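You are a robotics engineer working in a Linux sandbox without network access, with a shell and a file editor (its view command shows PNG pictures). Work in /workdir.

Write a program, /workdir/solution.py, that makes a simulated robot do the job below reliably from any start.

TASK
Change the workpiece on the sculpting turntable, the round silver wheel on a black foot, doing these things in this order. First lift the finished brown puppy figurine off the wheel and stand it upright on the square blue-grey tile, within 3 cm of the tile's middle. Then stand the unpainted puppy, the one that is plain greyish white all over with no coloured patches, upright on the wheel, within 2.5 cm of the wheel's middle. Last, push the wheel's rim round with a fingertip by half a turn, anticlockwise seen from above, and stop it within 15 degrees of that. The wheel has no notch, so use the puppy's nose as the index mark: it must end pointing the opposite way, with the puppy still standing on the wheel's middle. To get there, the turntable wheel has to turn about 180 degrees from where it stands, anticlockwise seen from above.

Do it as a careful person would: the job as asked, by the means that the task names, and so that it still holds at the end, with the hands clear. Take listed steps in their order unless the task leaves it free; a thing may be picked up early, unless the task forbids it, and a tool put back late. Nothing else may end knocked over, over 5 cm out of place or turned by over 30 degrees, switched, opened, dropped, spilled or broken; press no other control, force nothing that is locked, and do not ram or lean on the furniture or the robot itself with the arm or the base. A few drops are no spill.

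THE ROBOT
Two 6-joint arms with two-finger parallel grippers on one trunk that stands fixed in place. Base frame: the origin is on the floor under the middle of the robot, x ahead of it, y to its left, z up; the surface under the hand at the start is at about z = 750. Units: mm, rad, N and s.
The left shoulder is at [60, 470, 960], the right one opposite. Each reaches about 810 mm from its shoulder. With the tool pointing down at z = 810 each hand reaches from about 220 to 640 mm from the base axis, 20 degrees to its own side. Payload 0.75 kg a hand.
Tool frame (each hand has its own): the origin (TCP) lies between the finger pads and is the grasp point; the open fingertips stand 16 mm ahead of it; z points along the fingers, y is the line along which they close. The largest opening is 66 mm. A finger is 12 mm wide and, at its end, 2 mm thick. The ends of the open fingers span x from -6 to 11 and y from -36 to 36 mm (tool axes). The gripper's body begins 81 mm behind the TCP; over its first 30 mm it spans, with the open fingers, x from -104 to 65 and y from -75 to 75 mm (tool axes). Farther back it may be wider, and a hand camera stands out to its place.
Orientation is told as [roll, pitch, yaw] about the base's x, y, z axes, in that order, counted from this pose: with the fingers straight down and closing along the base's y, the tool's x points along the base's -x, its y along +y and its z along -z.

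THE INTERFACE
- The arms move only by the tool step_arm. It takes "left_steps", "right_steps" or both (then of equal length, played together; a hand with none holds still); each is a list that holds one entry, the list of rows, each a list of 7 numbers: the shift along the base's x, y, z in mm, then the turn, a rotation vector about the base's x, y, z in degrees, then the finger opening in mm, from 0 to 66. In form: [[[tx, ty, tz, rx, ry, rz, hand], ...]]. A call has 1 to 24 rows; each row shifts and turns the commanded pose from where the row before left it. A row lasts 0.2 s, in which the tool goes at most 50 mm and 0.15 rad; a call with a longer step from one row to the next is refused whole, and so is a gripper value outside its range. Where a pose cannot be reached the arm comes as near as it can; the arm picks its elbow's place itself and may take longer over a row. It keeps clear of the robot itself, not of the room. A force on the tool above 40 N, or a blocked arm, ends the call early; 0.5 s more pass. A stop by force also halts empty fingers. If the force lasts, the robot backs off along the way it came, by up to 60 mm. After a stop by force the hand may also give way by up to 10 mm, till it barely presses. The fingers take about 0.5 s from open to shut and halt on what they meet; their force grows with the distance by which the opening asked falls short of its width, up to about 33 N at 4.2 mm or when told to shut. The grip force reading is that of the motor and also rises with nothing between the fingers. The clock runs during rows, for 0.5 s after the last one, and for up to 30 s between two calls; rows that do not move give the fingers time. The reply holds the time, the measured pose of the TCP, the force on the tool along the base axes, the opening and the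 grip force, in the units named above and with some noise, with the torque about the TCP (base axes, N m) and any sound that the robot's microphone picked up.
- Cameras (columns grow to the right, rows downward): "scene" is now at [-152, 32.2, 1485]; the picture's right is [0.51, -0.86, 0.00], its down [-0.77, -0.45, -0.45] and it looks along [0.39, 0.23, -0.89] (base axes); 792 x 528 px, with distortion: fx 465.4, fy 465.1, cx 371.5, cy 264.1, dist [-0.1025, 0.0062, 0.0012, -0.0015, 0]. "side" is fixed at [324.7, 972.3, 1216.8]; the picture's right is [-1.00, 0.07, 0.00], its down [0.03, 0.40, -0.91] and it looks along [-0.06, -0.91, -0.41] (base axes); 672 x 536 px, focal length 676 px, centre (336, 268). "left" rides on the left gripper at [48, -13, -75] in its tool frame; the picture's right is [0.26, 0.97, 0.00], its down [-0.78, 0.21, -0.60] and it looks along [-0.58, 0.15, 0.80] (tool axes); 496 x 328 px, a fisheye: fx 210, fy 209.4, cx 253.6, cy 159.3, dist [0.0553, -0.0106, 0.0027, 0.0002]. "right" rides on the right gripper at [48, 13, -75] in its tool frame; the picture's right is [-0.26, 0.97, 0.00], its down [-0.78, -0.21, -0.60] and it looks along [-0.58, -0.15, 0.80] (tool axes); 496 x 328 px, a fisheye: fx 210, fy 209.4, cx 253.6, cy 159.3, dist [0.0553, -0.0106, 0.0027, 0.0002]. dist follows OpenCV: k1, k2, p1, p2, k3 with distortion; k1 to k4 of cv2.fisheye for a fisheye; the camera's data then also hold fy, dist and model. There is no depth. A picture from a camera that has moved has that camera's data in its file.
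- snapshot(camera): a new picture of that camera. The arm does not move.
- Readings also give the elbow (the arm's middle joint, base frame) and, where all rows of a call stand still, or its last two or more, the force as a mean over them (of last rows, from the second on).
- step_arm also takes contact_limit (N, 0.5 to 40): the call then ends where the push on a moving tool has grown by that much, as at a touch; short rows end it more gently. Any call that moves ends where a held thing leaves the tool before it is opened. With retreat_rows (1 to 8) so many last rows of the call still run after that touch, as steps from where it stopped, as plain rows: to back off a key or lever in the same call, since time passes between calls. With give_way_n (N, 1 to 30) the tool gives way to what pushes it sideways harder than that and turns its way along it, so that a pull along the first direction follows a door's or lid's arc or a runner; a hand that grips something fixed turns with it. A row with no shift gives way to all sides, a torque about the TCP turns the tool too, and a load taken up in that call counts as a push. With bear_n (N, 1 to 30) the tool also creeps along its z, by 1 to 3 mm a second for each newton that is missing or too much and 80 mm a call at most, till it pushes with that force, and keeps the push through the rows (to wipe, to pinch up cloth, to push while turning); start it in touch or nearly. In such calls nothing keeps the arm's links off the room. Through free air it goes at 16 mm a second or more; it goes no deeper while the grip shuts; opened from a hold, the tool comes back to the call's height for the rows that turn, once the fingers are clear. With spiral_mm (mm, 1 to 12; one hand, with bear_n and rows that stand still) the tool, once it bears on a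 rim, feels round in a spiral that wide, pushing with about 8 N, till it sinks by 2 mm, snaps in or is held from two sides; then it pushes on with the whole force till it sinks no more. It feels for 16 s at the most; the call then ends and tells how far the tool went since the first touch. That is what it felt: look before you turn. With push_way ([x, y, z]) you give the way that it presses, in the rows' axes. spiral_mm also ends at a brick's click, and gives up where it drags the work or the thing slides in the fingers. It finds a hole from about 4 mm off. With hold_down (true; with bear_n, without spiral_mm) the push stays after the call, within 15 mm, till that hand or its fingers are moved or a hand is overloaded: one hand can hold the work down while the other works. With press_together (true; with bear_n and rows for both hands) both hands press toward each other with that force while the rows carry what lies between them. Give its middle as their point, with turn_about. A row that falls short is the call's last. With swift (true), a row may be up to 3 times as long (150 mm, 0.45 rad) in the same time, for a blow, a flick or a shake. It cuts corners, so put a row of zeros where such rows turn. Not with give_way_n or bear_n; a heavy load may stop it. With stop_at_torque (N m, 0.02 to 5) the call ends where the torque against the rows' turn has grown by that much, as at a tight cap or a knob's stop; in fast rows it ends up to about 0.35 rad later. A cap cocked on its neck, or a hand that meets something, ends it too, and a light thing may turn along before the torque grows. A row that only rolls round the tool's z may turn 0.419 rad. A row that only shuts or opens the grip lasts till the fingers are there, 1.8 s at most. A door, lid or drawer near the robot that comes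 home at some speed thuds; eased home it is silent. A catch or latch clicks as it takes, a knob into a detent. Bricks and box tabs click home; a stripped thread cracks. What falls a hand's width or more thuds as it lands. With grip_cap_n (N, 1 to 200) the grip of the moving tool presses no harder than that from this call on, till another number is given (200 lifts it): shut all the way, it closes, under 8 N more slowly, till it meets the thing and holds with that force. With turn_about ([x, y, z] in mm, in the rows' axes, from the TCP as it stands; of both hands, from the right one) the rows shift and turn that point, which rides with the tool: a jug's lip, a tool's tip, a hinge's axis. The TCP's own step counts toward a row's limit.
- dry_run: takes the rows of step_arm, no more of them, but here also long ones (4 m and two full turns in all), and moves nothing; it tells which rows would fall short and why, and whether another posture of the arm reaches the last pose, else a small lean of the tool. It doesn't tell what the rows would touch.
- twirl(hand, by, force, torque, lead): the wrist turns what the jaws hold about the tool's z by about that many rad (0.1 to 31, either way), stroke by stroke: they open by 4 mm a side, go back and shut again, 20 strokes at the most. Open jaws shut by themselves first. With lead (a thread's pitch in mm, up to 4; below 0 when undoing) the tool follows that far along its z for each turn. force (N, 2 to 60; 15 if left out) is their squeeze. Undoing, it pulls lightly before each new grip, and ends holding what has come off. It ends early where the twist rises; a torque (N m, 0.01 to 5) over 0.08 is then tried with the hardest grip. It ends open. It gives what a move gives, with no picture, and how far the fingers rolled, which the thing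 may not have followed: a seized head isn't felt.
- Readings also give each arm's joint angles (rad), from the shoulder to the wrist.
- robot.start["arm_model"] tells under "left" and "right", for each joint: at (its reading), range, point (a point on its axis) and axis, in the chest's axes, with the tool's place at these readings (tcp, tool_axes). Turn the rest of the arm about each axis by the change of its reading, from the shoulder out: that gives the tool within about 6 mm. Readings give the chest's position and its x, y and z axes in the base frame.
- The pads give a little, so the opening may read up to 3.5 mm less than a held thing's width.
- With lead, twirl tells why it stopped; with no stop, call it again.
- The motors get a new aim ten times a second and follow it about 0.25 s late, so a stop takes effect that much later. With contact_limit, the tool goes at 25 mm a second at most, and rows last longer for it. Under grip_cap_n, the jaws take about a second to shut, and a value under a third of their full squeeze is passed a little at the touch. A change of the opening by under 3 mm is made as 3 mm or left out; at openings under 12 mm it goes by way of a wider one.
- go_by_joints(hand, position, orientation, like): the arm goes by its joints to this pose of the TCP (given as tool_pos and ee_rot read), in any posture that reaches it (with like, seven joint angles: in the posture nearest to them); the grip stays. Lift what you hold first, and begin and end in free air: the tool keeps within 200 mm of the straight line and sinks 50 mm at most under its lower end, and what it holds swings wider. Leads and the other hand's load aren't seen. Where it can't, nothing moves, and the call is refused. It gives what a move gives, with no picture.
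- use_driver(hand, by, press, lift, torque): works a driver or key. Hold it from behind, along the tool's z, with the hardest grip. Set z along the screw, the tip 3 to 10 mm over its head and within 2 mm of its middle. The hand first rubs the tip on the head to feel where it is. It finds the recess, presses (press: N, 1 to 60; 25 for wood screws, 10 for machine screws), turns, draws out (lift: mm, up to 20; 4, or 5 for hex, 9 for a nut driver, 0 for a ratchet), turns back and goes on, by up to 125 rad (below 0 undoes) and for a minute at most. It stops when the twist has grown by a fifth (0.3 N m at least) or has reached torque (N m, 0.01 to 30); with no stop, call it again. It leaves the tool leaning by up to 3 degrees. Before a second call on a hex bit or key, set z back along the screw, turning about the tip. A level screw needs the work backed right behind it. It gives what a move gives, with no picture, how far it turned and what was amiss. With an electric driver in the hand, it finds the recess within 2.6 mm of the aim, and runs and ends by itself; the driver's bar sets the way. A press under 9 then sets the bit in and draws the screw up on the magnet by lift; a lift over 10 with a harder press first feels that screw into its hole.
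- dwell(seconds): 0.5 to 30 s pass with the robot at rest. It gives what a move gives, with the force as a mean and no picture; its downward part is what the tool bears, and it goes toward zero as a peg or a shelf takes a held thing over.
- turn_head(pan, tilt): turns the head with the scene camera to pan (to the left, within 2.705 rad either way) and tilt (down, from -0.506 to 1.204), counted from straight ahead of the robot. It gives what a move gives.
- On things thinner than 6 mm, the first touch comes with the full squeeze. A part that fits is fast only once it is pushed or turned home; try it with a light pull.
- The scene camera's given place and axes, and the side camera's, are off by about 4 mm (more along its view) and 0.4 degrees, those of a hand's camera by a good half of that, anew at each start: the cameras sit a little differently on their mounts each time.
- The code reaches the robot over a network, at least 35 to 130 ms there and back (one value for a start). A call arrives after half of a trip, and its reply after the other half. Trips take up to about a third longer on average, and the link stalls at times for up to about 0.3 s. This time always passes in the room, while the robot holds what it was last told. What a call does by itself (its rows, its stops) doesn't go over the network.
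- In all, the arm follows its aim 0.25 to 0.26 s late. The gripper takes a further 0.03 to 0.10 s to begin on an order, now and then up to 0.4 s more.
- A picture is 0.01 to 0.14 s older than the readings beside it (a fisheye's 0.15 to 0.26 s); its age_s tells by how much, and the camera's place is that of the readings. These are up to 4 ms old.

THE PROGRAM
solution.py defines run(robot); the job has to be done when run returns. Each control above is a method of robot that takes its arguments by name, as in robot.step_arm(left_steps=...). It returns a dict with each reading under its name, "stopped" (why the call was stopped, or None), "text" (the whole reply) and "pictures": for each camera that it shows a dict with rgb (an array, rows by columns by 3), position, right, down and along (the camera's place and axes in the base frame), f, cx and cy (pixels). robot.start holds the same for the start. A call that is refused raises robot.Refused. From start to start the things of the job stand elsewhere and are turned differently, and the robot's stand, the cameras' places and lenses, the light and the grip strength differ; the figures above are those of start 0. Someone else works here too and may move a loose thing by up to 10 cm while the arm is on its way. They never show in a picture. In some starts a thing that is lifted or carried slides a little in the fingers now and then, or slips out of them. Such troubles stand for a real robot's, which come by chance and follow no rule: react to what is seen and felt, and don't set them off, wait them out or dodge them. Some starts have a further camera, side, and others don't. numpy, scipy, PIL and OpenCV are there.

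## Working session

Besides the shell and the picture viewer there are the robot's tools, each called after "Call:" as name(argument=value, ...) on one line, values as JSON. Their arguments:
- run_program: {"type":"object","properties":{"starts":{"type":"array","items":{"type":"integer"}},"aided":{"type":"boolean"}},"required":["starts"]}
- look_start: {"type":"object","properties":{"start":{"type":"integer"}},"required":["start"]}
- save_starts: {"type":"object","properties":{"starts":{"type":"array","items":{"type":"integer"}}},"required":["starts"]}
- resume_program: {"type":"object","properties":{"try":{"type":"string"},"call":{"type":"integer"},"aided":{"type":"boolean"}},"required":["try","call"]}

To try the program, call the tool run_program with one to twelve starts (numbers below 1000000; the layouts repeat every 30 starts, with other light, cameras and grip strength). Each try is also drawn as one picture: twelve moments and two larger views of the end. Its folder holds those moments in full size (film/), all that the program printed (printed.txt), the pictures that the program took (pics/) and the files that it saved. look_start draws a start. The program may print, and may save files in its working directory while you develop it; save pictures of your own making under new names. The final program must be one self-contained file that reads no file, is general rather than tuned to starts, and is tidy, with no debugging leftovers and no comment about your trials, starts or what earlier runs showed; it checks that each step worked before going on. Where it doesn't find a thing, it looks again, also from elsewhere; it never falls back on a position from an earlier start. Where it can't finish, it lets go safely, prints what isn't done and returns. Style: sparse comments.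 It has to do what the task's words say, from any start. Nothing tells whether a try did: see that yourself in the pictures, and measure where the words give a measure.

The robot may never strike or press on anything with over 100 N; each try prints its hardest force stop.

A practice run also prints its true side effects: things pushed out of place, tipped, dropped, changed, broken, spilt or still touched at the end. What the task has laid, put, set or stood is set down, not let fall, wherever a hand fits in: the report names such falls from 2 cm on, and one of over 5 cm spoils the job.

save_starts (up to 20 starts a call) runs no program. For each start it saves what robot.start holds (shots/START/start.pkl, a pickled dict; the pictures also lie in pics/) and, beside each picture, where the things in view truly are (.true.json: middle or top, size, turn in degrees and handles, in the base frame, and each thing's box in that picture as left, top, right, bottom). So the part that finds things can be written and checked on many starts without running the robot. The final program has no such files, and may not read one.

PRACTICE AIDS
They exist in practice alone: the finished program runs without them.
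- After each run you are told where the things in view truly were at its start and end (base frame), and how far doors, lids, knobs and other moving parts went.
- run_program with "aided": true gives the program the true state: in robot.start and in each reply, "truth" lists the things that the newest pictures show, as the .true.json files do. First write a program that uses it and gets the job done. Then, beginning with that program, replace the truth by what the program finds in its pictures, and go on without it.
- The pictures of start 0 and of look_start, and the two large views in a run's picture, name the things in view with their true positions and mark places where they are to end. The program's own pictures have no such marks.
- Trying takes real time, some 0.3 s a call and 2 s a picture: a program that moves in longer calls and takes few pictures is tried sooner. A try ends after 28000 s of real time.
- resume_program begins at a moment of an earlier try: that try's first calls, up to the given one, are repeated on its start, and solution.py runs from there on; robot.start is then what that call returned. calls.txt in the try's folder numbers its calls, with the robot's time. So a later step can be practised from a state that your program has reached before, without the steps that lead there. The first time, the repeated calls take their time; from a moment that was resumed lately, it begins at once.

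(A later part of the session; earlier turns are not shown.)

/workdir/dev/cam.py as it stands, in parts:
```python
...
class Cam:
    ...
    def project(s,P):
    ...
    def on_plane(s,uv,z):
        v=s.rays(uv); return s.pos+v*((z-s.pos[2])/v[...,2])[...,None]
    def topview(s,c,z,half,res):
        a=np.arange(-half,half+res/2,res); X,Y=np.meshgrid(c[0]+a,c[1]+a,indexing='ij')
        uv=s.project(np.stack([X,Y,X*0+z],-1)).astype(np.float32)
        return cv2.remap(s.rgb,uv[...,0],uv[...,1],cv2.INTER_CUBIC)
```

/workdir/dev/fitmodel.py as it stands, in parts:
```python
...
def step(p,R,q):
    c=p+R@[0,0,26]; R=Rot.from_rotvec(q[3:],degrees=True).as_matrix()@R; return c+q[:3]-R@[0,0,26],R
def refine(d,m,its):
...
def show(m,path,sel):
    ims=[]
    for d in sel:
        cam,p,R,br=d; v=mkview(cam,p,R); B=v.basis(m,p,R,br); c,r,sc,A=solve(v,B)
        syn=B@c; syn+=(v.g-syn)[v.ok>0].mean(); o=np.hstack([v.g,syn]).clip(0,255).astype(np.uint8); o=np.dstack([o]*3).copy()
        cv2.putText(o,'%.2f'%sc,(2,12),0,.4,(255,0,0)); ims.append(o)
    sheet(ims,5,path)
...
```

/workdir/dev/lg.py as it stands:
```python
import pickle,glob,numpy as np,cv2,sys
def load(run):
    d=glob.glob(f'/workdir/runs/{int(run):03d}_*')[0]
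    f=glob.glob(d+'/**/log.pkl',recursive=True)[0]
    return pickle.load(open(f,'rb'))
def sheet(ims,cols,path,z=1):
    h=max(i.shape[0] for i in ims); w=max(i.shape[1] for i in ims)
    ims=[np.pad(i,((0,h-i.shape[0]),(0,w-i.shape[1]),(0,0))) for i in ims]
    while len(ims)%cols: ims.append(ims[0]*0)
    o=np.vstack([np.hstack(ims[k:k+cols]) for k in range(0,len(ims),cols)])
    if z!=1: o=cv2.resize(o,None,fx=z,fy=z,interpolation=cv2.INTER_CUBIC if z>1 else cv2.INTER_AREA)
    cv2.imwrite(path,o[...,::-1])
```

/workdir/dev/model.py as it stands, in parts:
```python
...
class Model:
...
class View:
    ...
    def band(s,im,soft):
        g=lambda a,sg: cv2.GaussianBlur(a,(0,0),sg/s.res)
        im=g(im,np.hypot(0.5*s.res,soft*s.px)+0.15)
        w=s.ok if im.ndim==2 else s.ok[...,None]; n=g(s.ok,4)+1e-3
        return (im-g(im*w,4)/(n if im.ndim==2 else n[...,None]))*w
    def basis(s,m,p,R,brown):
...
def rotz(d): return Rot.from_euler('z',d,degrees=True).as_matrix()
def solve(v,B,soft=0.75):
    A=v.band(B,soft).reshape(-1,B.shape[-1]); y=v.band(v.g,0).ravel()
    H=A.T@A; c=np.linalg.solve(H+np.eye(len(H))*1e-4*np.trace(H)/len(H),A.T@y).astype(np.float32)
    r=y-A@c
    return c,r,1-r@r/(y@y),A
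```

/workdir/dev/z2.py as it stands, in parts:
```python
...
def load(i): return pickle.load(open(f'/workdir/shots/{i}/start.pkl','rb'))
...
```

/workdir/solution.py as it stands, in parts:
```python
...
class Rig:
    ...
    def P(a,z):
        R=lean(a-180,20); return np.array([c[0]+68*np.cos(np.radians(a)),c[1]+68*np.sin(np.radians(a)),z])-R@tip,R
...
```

View /workdir/dev/a.png

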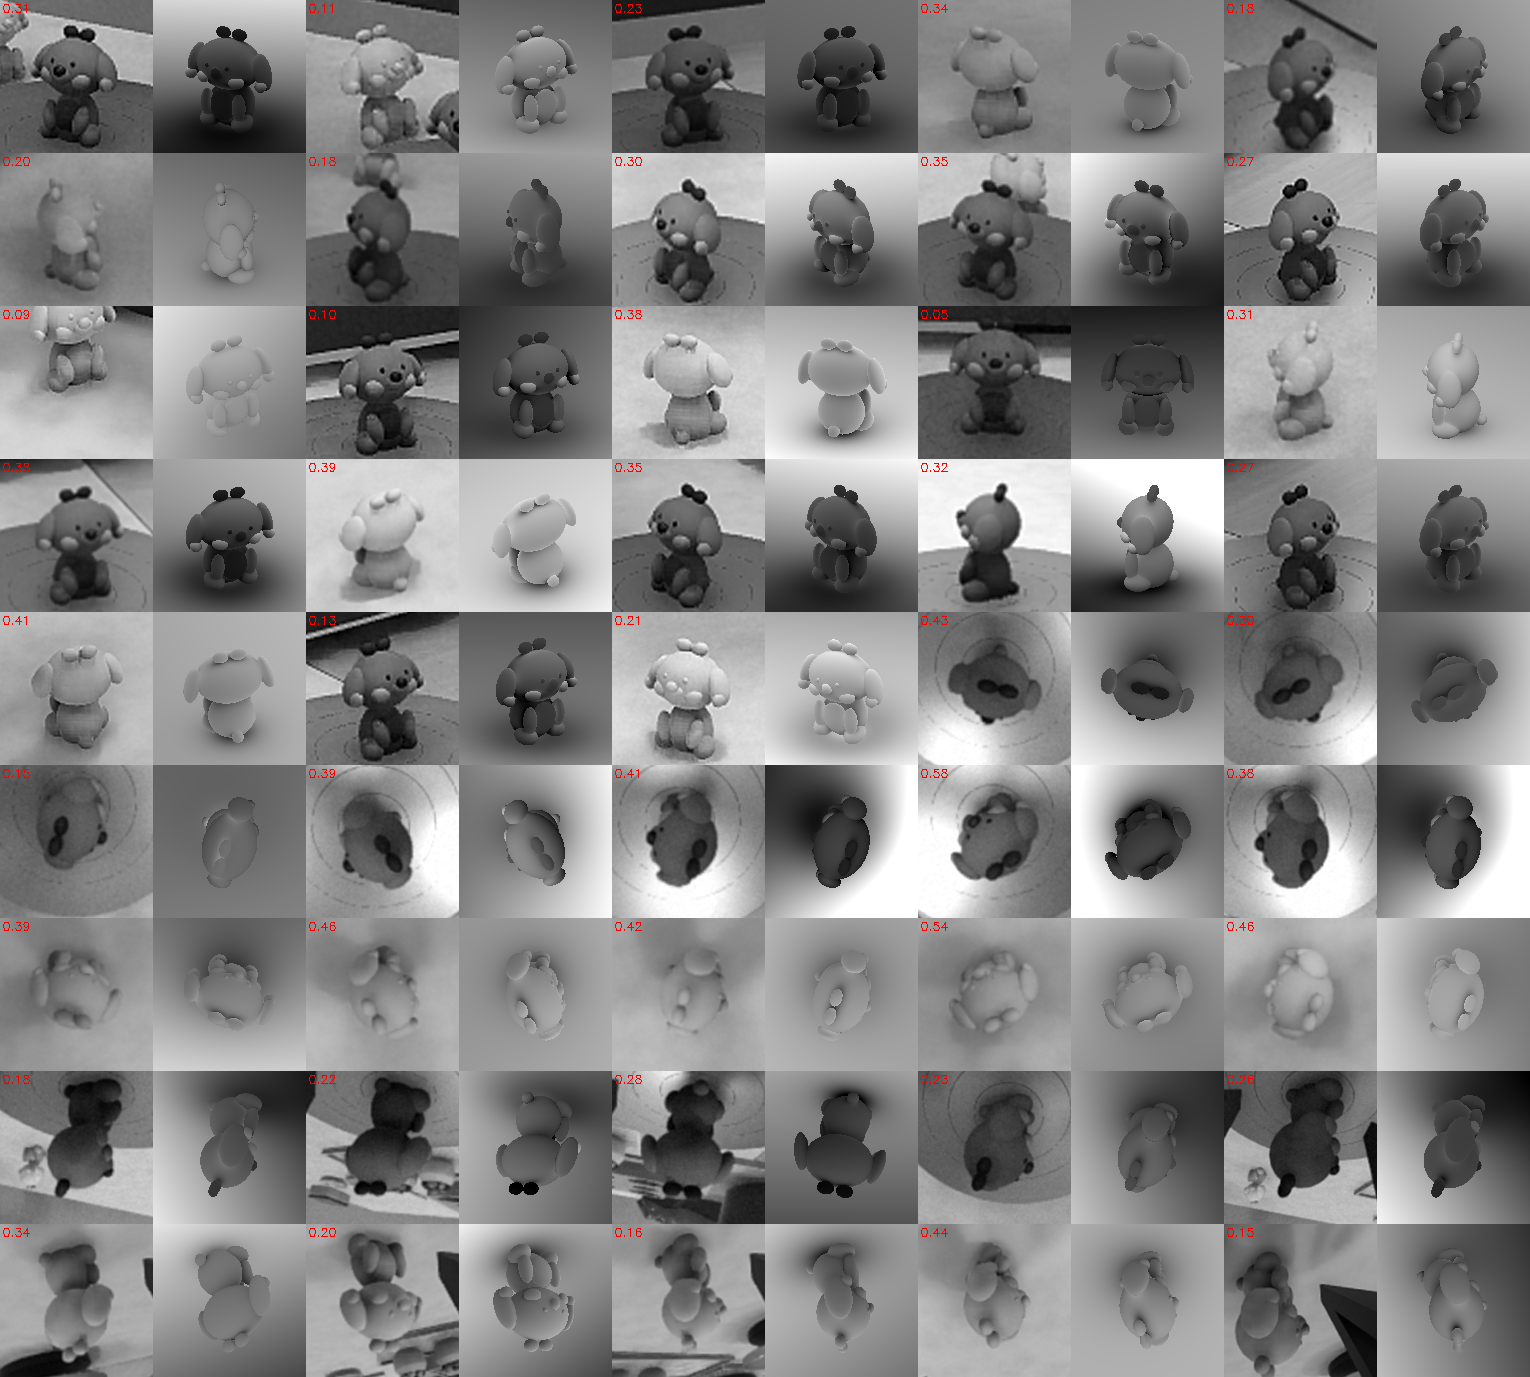

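```bash
cd /workdir/dev; cat > fit2.py <<'E'
import os; os.environ['OMP_NUM_THREADS']='1'; os.environ['OPENBLAS_NUM_THREADS']='1'
import fitmodel as F
from fitmodel import *
import multiprocessing as mp
cv2.setNumThreads(1)
tab,data=pickle.load(open(sys.argv[1],'rb'))
if sys.argv[1]=='fit0.pkl':
    data=[d for i,d in enumerate(data) if i not in(10,13)]
    tab[0,3:6]=[14.5,18.5,13]; tab[0,0]=-.5; tab[5,0]=13.5; tab[4,0]=10.5; tab[6,0]=12.5; tab[1,3:5]=[11.5,12.5]; tab[2,1]=18.5
    for d in data:
        if d[0].fish:
            yaw=np.degrees(np.arctan2(d[2][1,0],d[2][0,0])); c=d[1]+d[2]@[0,0,26]; d[2]=rotz(0 if d[3] else 145); d[1]=c-[0,0,26]
free=[(i,j) for i in range(len(tab)) for j in range(9) if not(j in(1,6,7) and not tab[i,9]) and not (j==7 and i not in(2,4,10)) and not (j==6 and i not in(2,7,9)) and not(j==8 and i in (0,1,2,9,10,11))]
mk0=F.mkview
def job(a):
    d,tab=a; m=Model(tab)
    def mk(cam,p,R,half=38,res=0.5):
        v=mk0(cam,p,R,half,res); B=v.basis(m,p,R,False); v.ok*=cv2.dilate((B[...,0]>0).astype(np.uint8),cv2.getStructuringElement(cv2.MORPH_ELLIPSE,(15,15))); return v
    F.mkview=mk
    refine(d,m,2)
    cam,p,R,br=d; v=mk(cam,p,R); B=v.basis(m,p,R,br); c,r,sc,A=solve(v,B); J=[]; I0=B@c
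    for i,j in free:
        e=6 if j in(6,7) else .05 if j==8 else .35
        t=tab.copy(); t[i,j]+=e; t2=tab.copy(); t2[i,j]-=e
        J.append(v.band((v.basis(Model(t),p,R,br)-v.basis(Model(t2),p,R,br))@c,.75).ravel()/2)
    Jp=[]
    for j in range(6 if cam.fish else 3):
        q=np.zeros(6); q[j]=[.5,.5,.5,2,2,2][j]
        if not cam.fish: q[:3]=[v.x,v.y,v.x][j]*.5
        Jp.append(v.band((v.basis(m,*step(p,R,q),br)-v.basis(m,*step(p,R,-q),br))@c,.75).ravel())
    N=np.column_stack([A]+Jp).astype(float); J=np.array(J).T.astype(float); J-=N@np.linalg.lstsq(N,J,rcond=1e-4)[0]
    w=1/(r.var()); return d,J.T@J*w,J.T@r*w,sc
if __name__=='__main__':
  with mp.Pool(2) as P:
    for it in range(int(sys.argv[3])):
        out=P.map(job,[(d,tab) for d in data]); data=[o[0] for o in out]
        H=sum(o[1] for o in out); g=sum(o[2] for o in out); q=np.linalg.solve(H+np.eye(len(H))*300,g)*1.5
        for (i,j),x in zip(free,np.clip(q,-2.5,2.5)): tab[i,j]+=x*(6 if j in(6,7) else .05 if j==8 else .35)
        print(it,np.mean([o[3] for o in out]),np.abs(q).max(),flush=True)
        pickle.dump((tab,data),open(sys.argv[2],'wb'))
  np.set_printoptions(precision=2,suppress=True,linewidth=150); print(tab)
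  show(Model(tab),'a.png',data)
E
time python3 fit2.py fit0.pkl fit1.pkl 8
```

```text
45
0 0.4890433 3.3280012363729767
1 0.6043835 3.433300575691134
2 0.6515911 2.8671002531936334
3 0.67176884 2.9646267989787276
4 0.6871006 2.9107350738096933
5 0.7040258 1.9106709382490963
6 0.7212295 1.712549260103586
7 0.73134947 1.991998509292172
[[ -0.75   0.    33.68  14.86  16.85  14.78   0.     0.     0.35   0.  ]
 [  0.23   0.     6.82  11.39  12.14  12.82   0.     0.     0.35   0.  ]
 [ -1.04  16.97  34.37   7.42   4.58   9.3   25.14   4.59   0.35   1.  ]
 [  3.91  19.67  30.25   4.1    2.84   3.98   0.     0.     0.5    1.  ]
 [  9.73   9.6   32.14   3.51   4.25   4.06   0.    28.11   0.55   1.  ]
 [ 14.19   0.    36.18   2.74   3.49   4.05   0.     0.     0.06   0.  ]
 [ 11.08   5.68  38.85   1.     1.07   2.66   0.     0.    -0.15   1.  ]
 [ -5.4    4.38  49.68   2.8    4.39   3.17  24.15   0.     0.1    1.  ]
 [  7.1    0.    11.93   6.05   7.16   6.63   0.     0.     0.2    0.  ]
 [  9.3    9.2   11.69   4.53   4.34   5.59  -5.28   0.     0.35   1.  ]
 [  5.59   9.65   2.63   8.24   6.89   6.75   0.    -8.8    0.35   1.  ]
 [-10.75   0.     0.27   4.44   3.62   3.52   0.     0.     0.35   0.  ]]
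real	6m26.838s
user	11m19.072s
sys	0m4.152s
```

```bash
cd /workdir/dev; ls -la
```

```text
total 59988
drwxr-xr-x 2 agent agent     4096 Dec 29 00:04 .
drwxr-xr-x 7 agent agent     4096 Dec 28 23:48 ..
-rw-r--r-- 1 agent agent  1853125 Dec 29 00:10 a.png
-rw-r--r-- 1 agent agent  3240531 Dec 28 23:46 b.png
-rw-r--r-- 1 agent agent     2484 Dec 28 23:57 base.py
-rw-r--r-- 1 agent agent  3402553 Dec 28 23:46 c.png
-rw-r--r-- 1 agent agent     1965 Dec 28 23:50 cam.py
-rw-r--r-- 1 agent agent 25892369 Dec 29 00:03 fit0.pkl
-rw-r--r-- 1 agent agent 26973371 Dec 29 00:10 fit1.pkl
-rw-r--r-- 1 agent agent     2441 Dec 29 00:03 fit2.py
-rw-r--r-- 1 agent agent     3191 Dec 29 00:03 fitmodel.py
-rw-r--r-- 1 agent agent     1179 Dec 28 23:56 kin.py
-rw-r--r-- 1 agent agent      625 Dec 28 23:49 lg.py
-rw-r--r-- 1 agent agent     4161 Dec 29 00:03 model.py
-rw-r--r-- 1 agent agent      463 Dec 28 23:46 sheet.py
-rw-r--r-- 1 agent agent      867 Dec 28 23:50 z2.py
-rw-r--r-- 1 agent agent      984 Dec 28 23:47 zoom.py
```

View /workdir/dev/a.png

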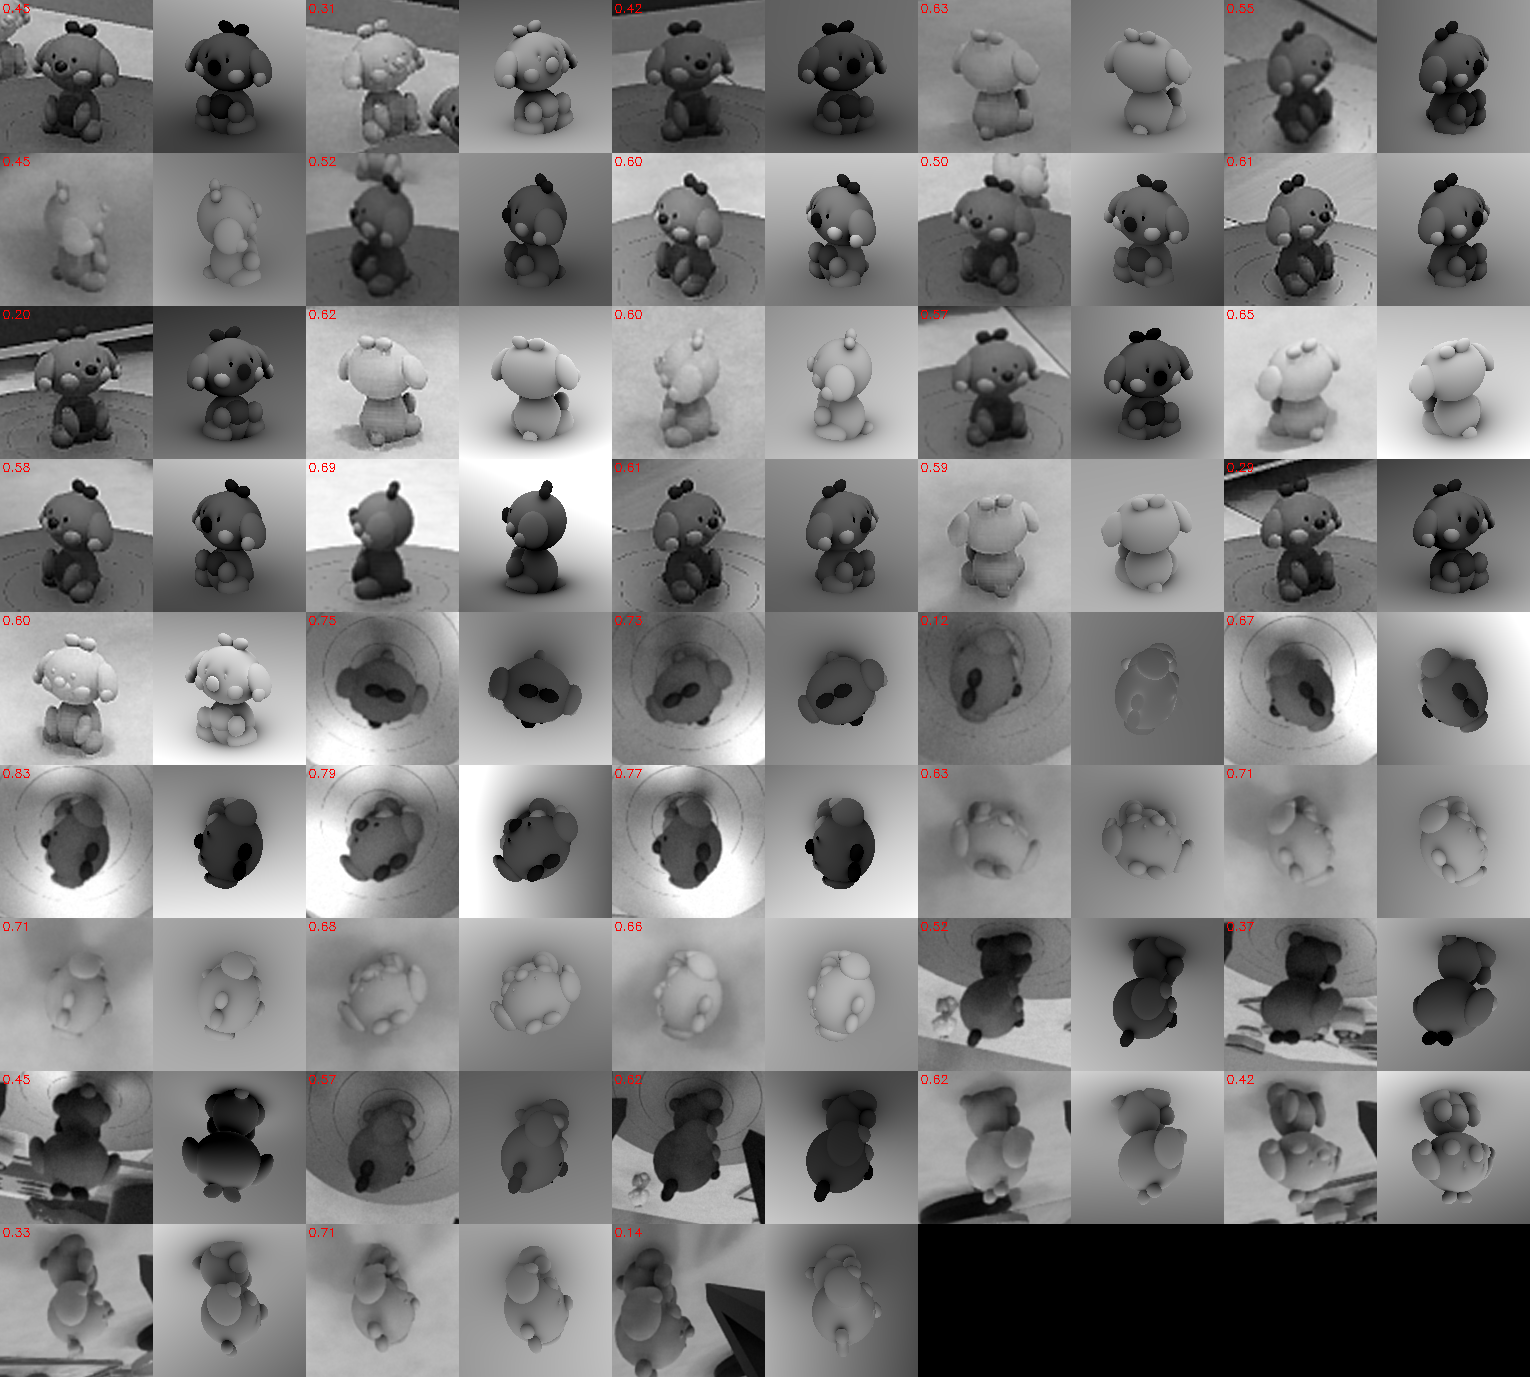

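```bash
cd /workdir/dev; cat > pol.py <<'E'
from lg import *
from cam import *
st,log=load(4)
ims=[]
pics=[r['pictures'][k['camera']] for n,t,k,r in log if n=='snapshot' and k['camera'] in('left','right')]
print(len(pics))
sel=[3,4,13,15,16,17,18,20,21]
sheet([pics[i]['rgb'] for i in sel],3,'a.png')
E
python3 pol.py
```

```text
26
```

View /workdir/dev/a.png

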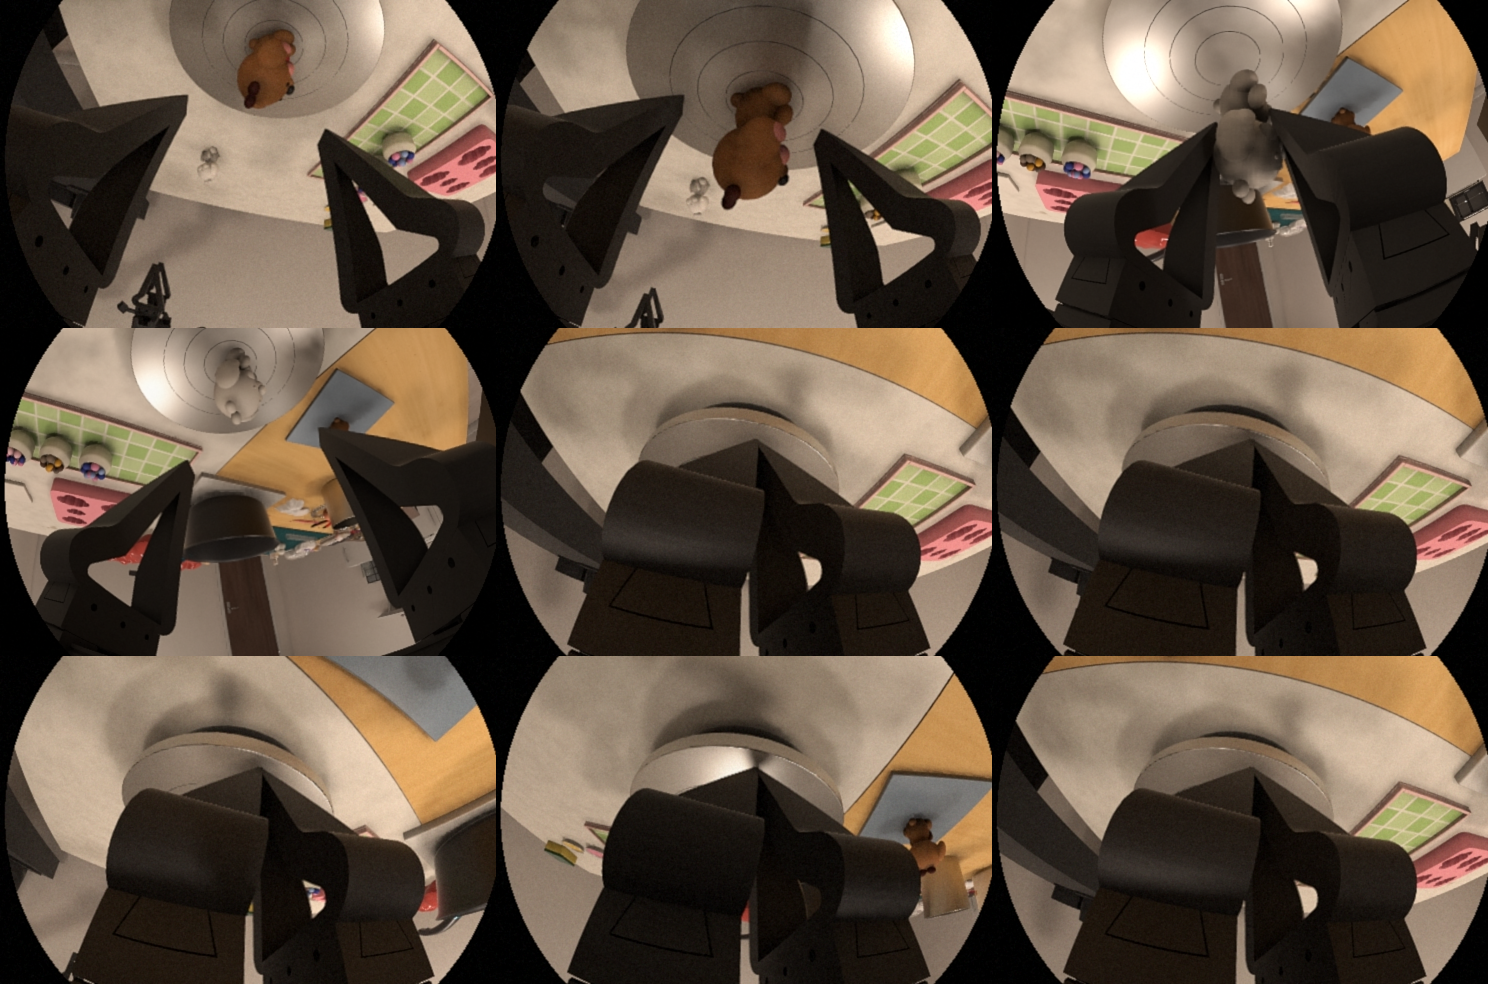

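```bash
cd /workdir/dev; cat > t1.py <<'E'
import pickle,json
from lg import *
from cam import *
ims=[]
for i in (0,2,6,10,11,13,15,16):
    s=pickle.load(open(f'../shots/{i}/start.pkl','rb')); c=Cam(s['pictures']['scene'])
    im=c.topview([420,150],756,300,2.5); f=cv2.GaussianBlur(im.astype(np.float32),(0,0),1)+4
    b=np.log(f[...,2]/f[...,0]); T={t['name']:t for t in json.load(open(f'../shots/{i}/pics/000_scene.true.json'))['things']}
    t=T['grey work tile']['centre']; w=T['turntable wheel']['centre']
    def at(p):
        uv=c.project(p); v=cv2.getRectSubPix(c.rgb,(9,9),tuple(map(float,uv))).reshape(-1,3).mean(0); return v.round(),round(np.log((v[2]+4)/(v[0]+4)),2)
    print(i,'tile',*at(t),'table',*at([w[0]-100,w[1]-50,750]),'stand',*at([150,100,830]),'wood',*at([w[0],w[1]+480,750]))
    ims+= [im,np.dstack([np.clip(b*200+160,0,255).astype(np.uint8)]*3)]
sheet(ims,6,'a.png')
# stand edge by two cameras
s=pickle.load(open('../shots/0/start.pkl','rb')); c=Cam(s['pictures']['scene']); d=Cam(s['pictures']['side'])
for z in (800,820,840,860,880): print(z,c.on_plane([[420,254],[640,370],[193,143]],z).round(),d.on_plane([[352,147],[420,270]],z).round())
E
python3 t1.py
```

```text
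0 tile [141. 140. 141.] 0.0 table [230. 210. 187.] -0.2 stand [79. 71. 67.] -0.15 wood [232. 183. 117.] -0.67
2 tile [112. 119. 129.] 0.13 table [191. 180. 170.] -0.11 stand [64. 62. 64.] -0.0 wood [238. 191. 127.] -0.61
6 tile [ 91. 102. 114.] 0.21 table [152. 149. 145.] -0.04 stand [44. 45. 47.] 0.07 wood [164. 133.  86.] -0.63
10 tile [107. 101. 102.] -0.04 table [189. 160. 141.] -0.28 stand [71. 60. 57.] -0.21 wood [217. 154.  92.] -0.83
11 tile [138. 137. 132.] -0.05 table [244. 218. 186.] -0.26 stand [90. 81. 74.] -0.19 wood [254. 196. 114.] -0.78
13 tile [106. 111. 116.] 0.09 table [198. 187. 174.] -0.13 stand [49. 47. 47.] -0.04 wood [224. 174. 109.] -0.7
15 tile [138. 139. 145.] 0.05 table [205. 183. 167.] -0.2 stand [71. 64. 63.] -0.11 wood [230. 171. 105.] -0.76
16 tile [147. 150. 152.] 0.03 table [249. 228. 205.] -0.19 stand [99. 91. 88.] -0.11 wood [254. 212. 135.] -0.62
800 [[ 207.  148.  800.]
 [ 201. -241.  800.]
 [ 203.  644.  800.]] [[ 172. -721.  800.]
 [ 137.   50.  800.]]
820 [[ 196.  145.  820.]
 [ 191. -233.  820.]
 [ 193.  627.  820.]] [[ 179. -640.  820.]
 [ 146.   95.  820.]]
840 [[ 186.  142.  840.]
 [ 180. -225.  840.]
 [ 182.  609.  840.]] [[ 186. -559.  840.]
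 [ 155.  139.  840.]]
860 [[ 175.  138.  860.]
 [ 170. -217.  860.]
 [ 172.  591.  860.]] [[ 194. -478.  860.]
 [ 164.  183.  860.]]
880 [[ 165.  135.  880.]
 [ 160. -209.  880.]
 [ 162.  573.  880.]] [[ 201. -396.  880.]
 [ 173.  227.  880.]]
```

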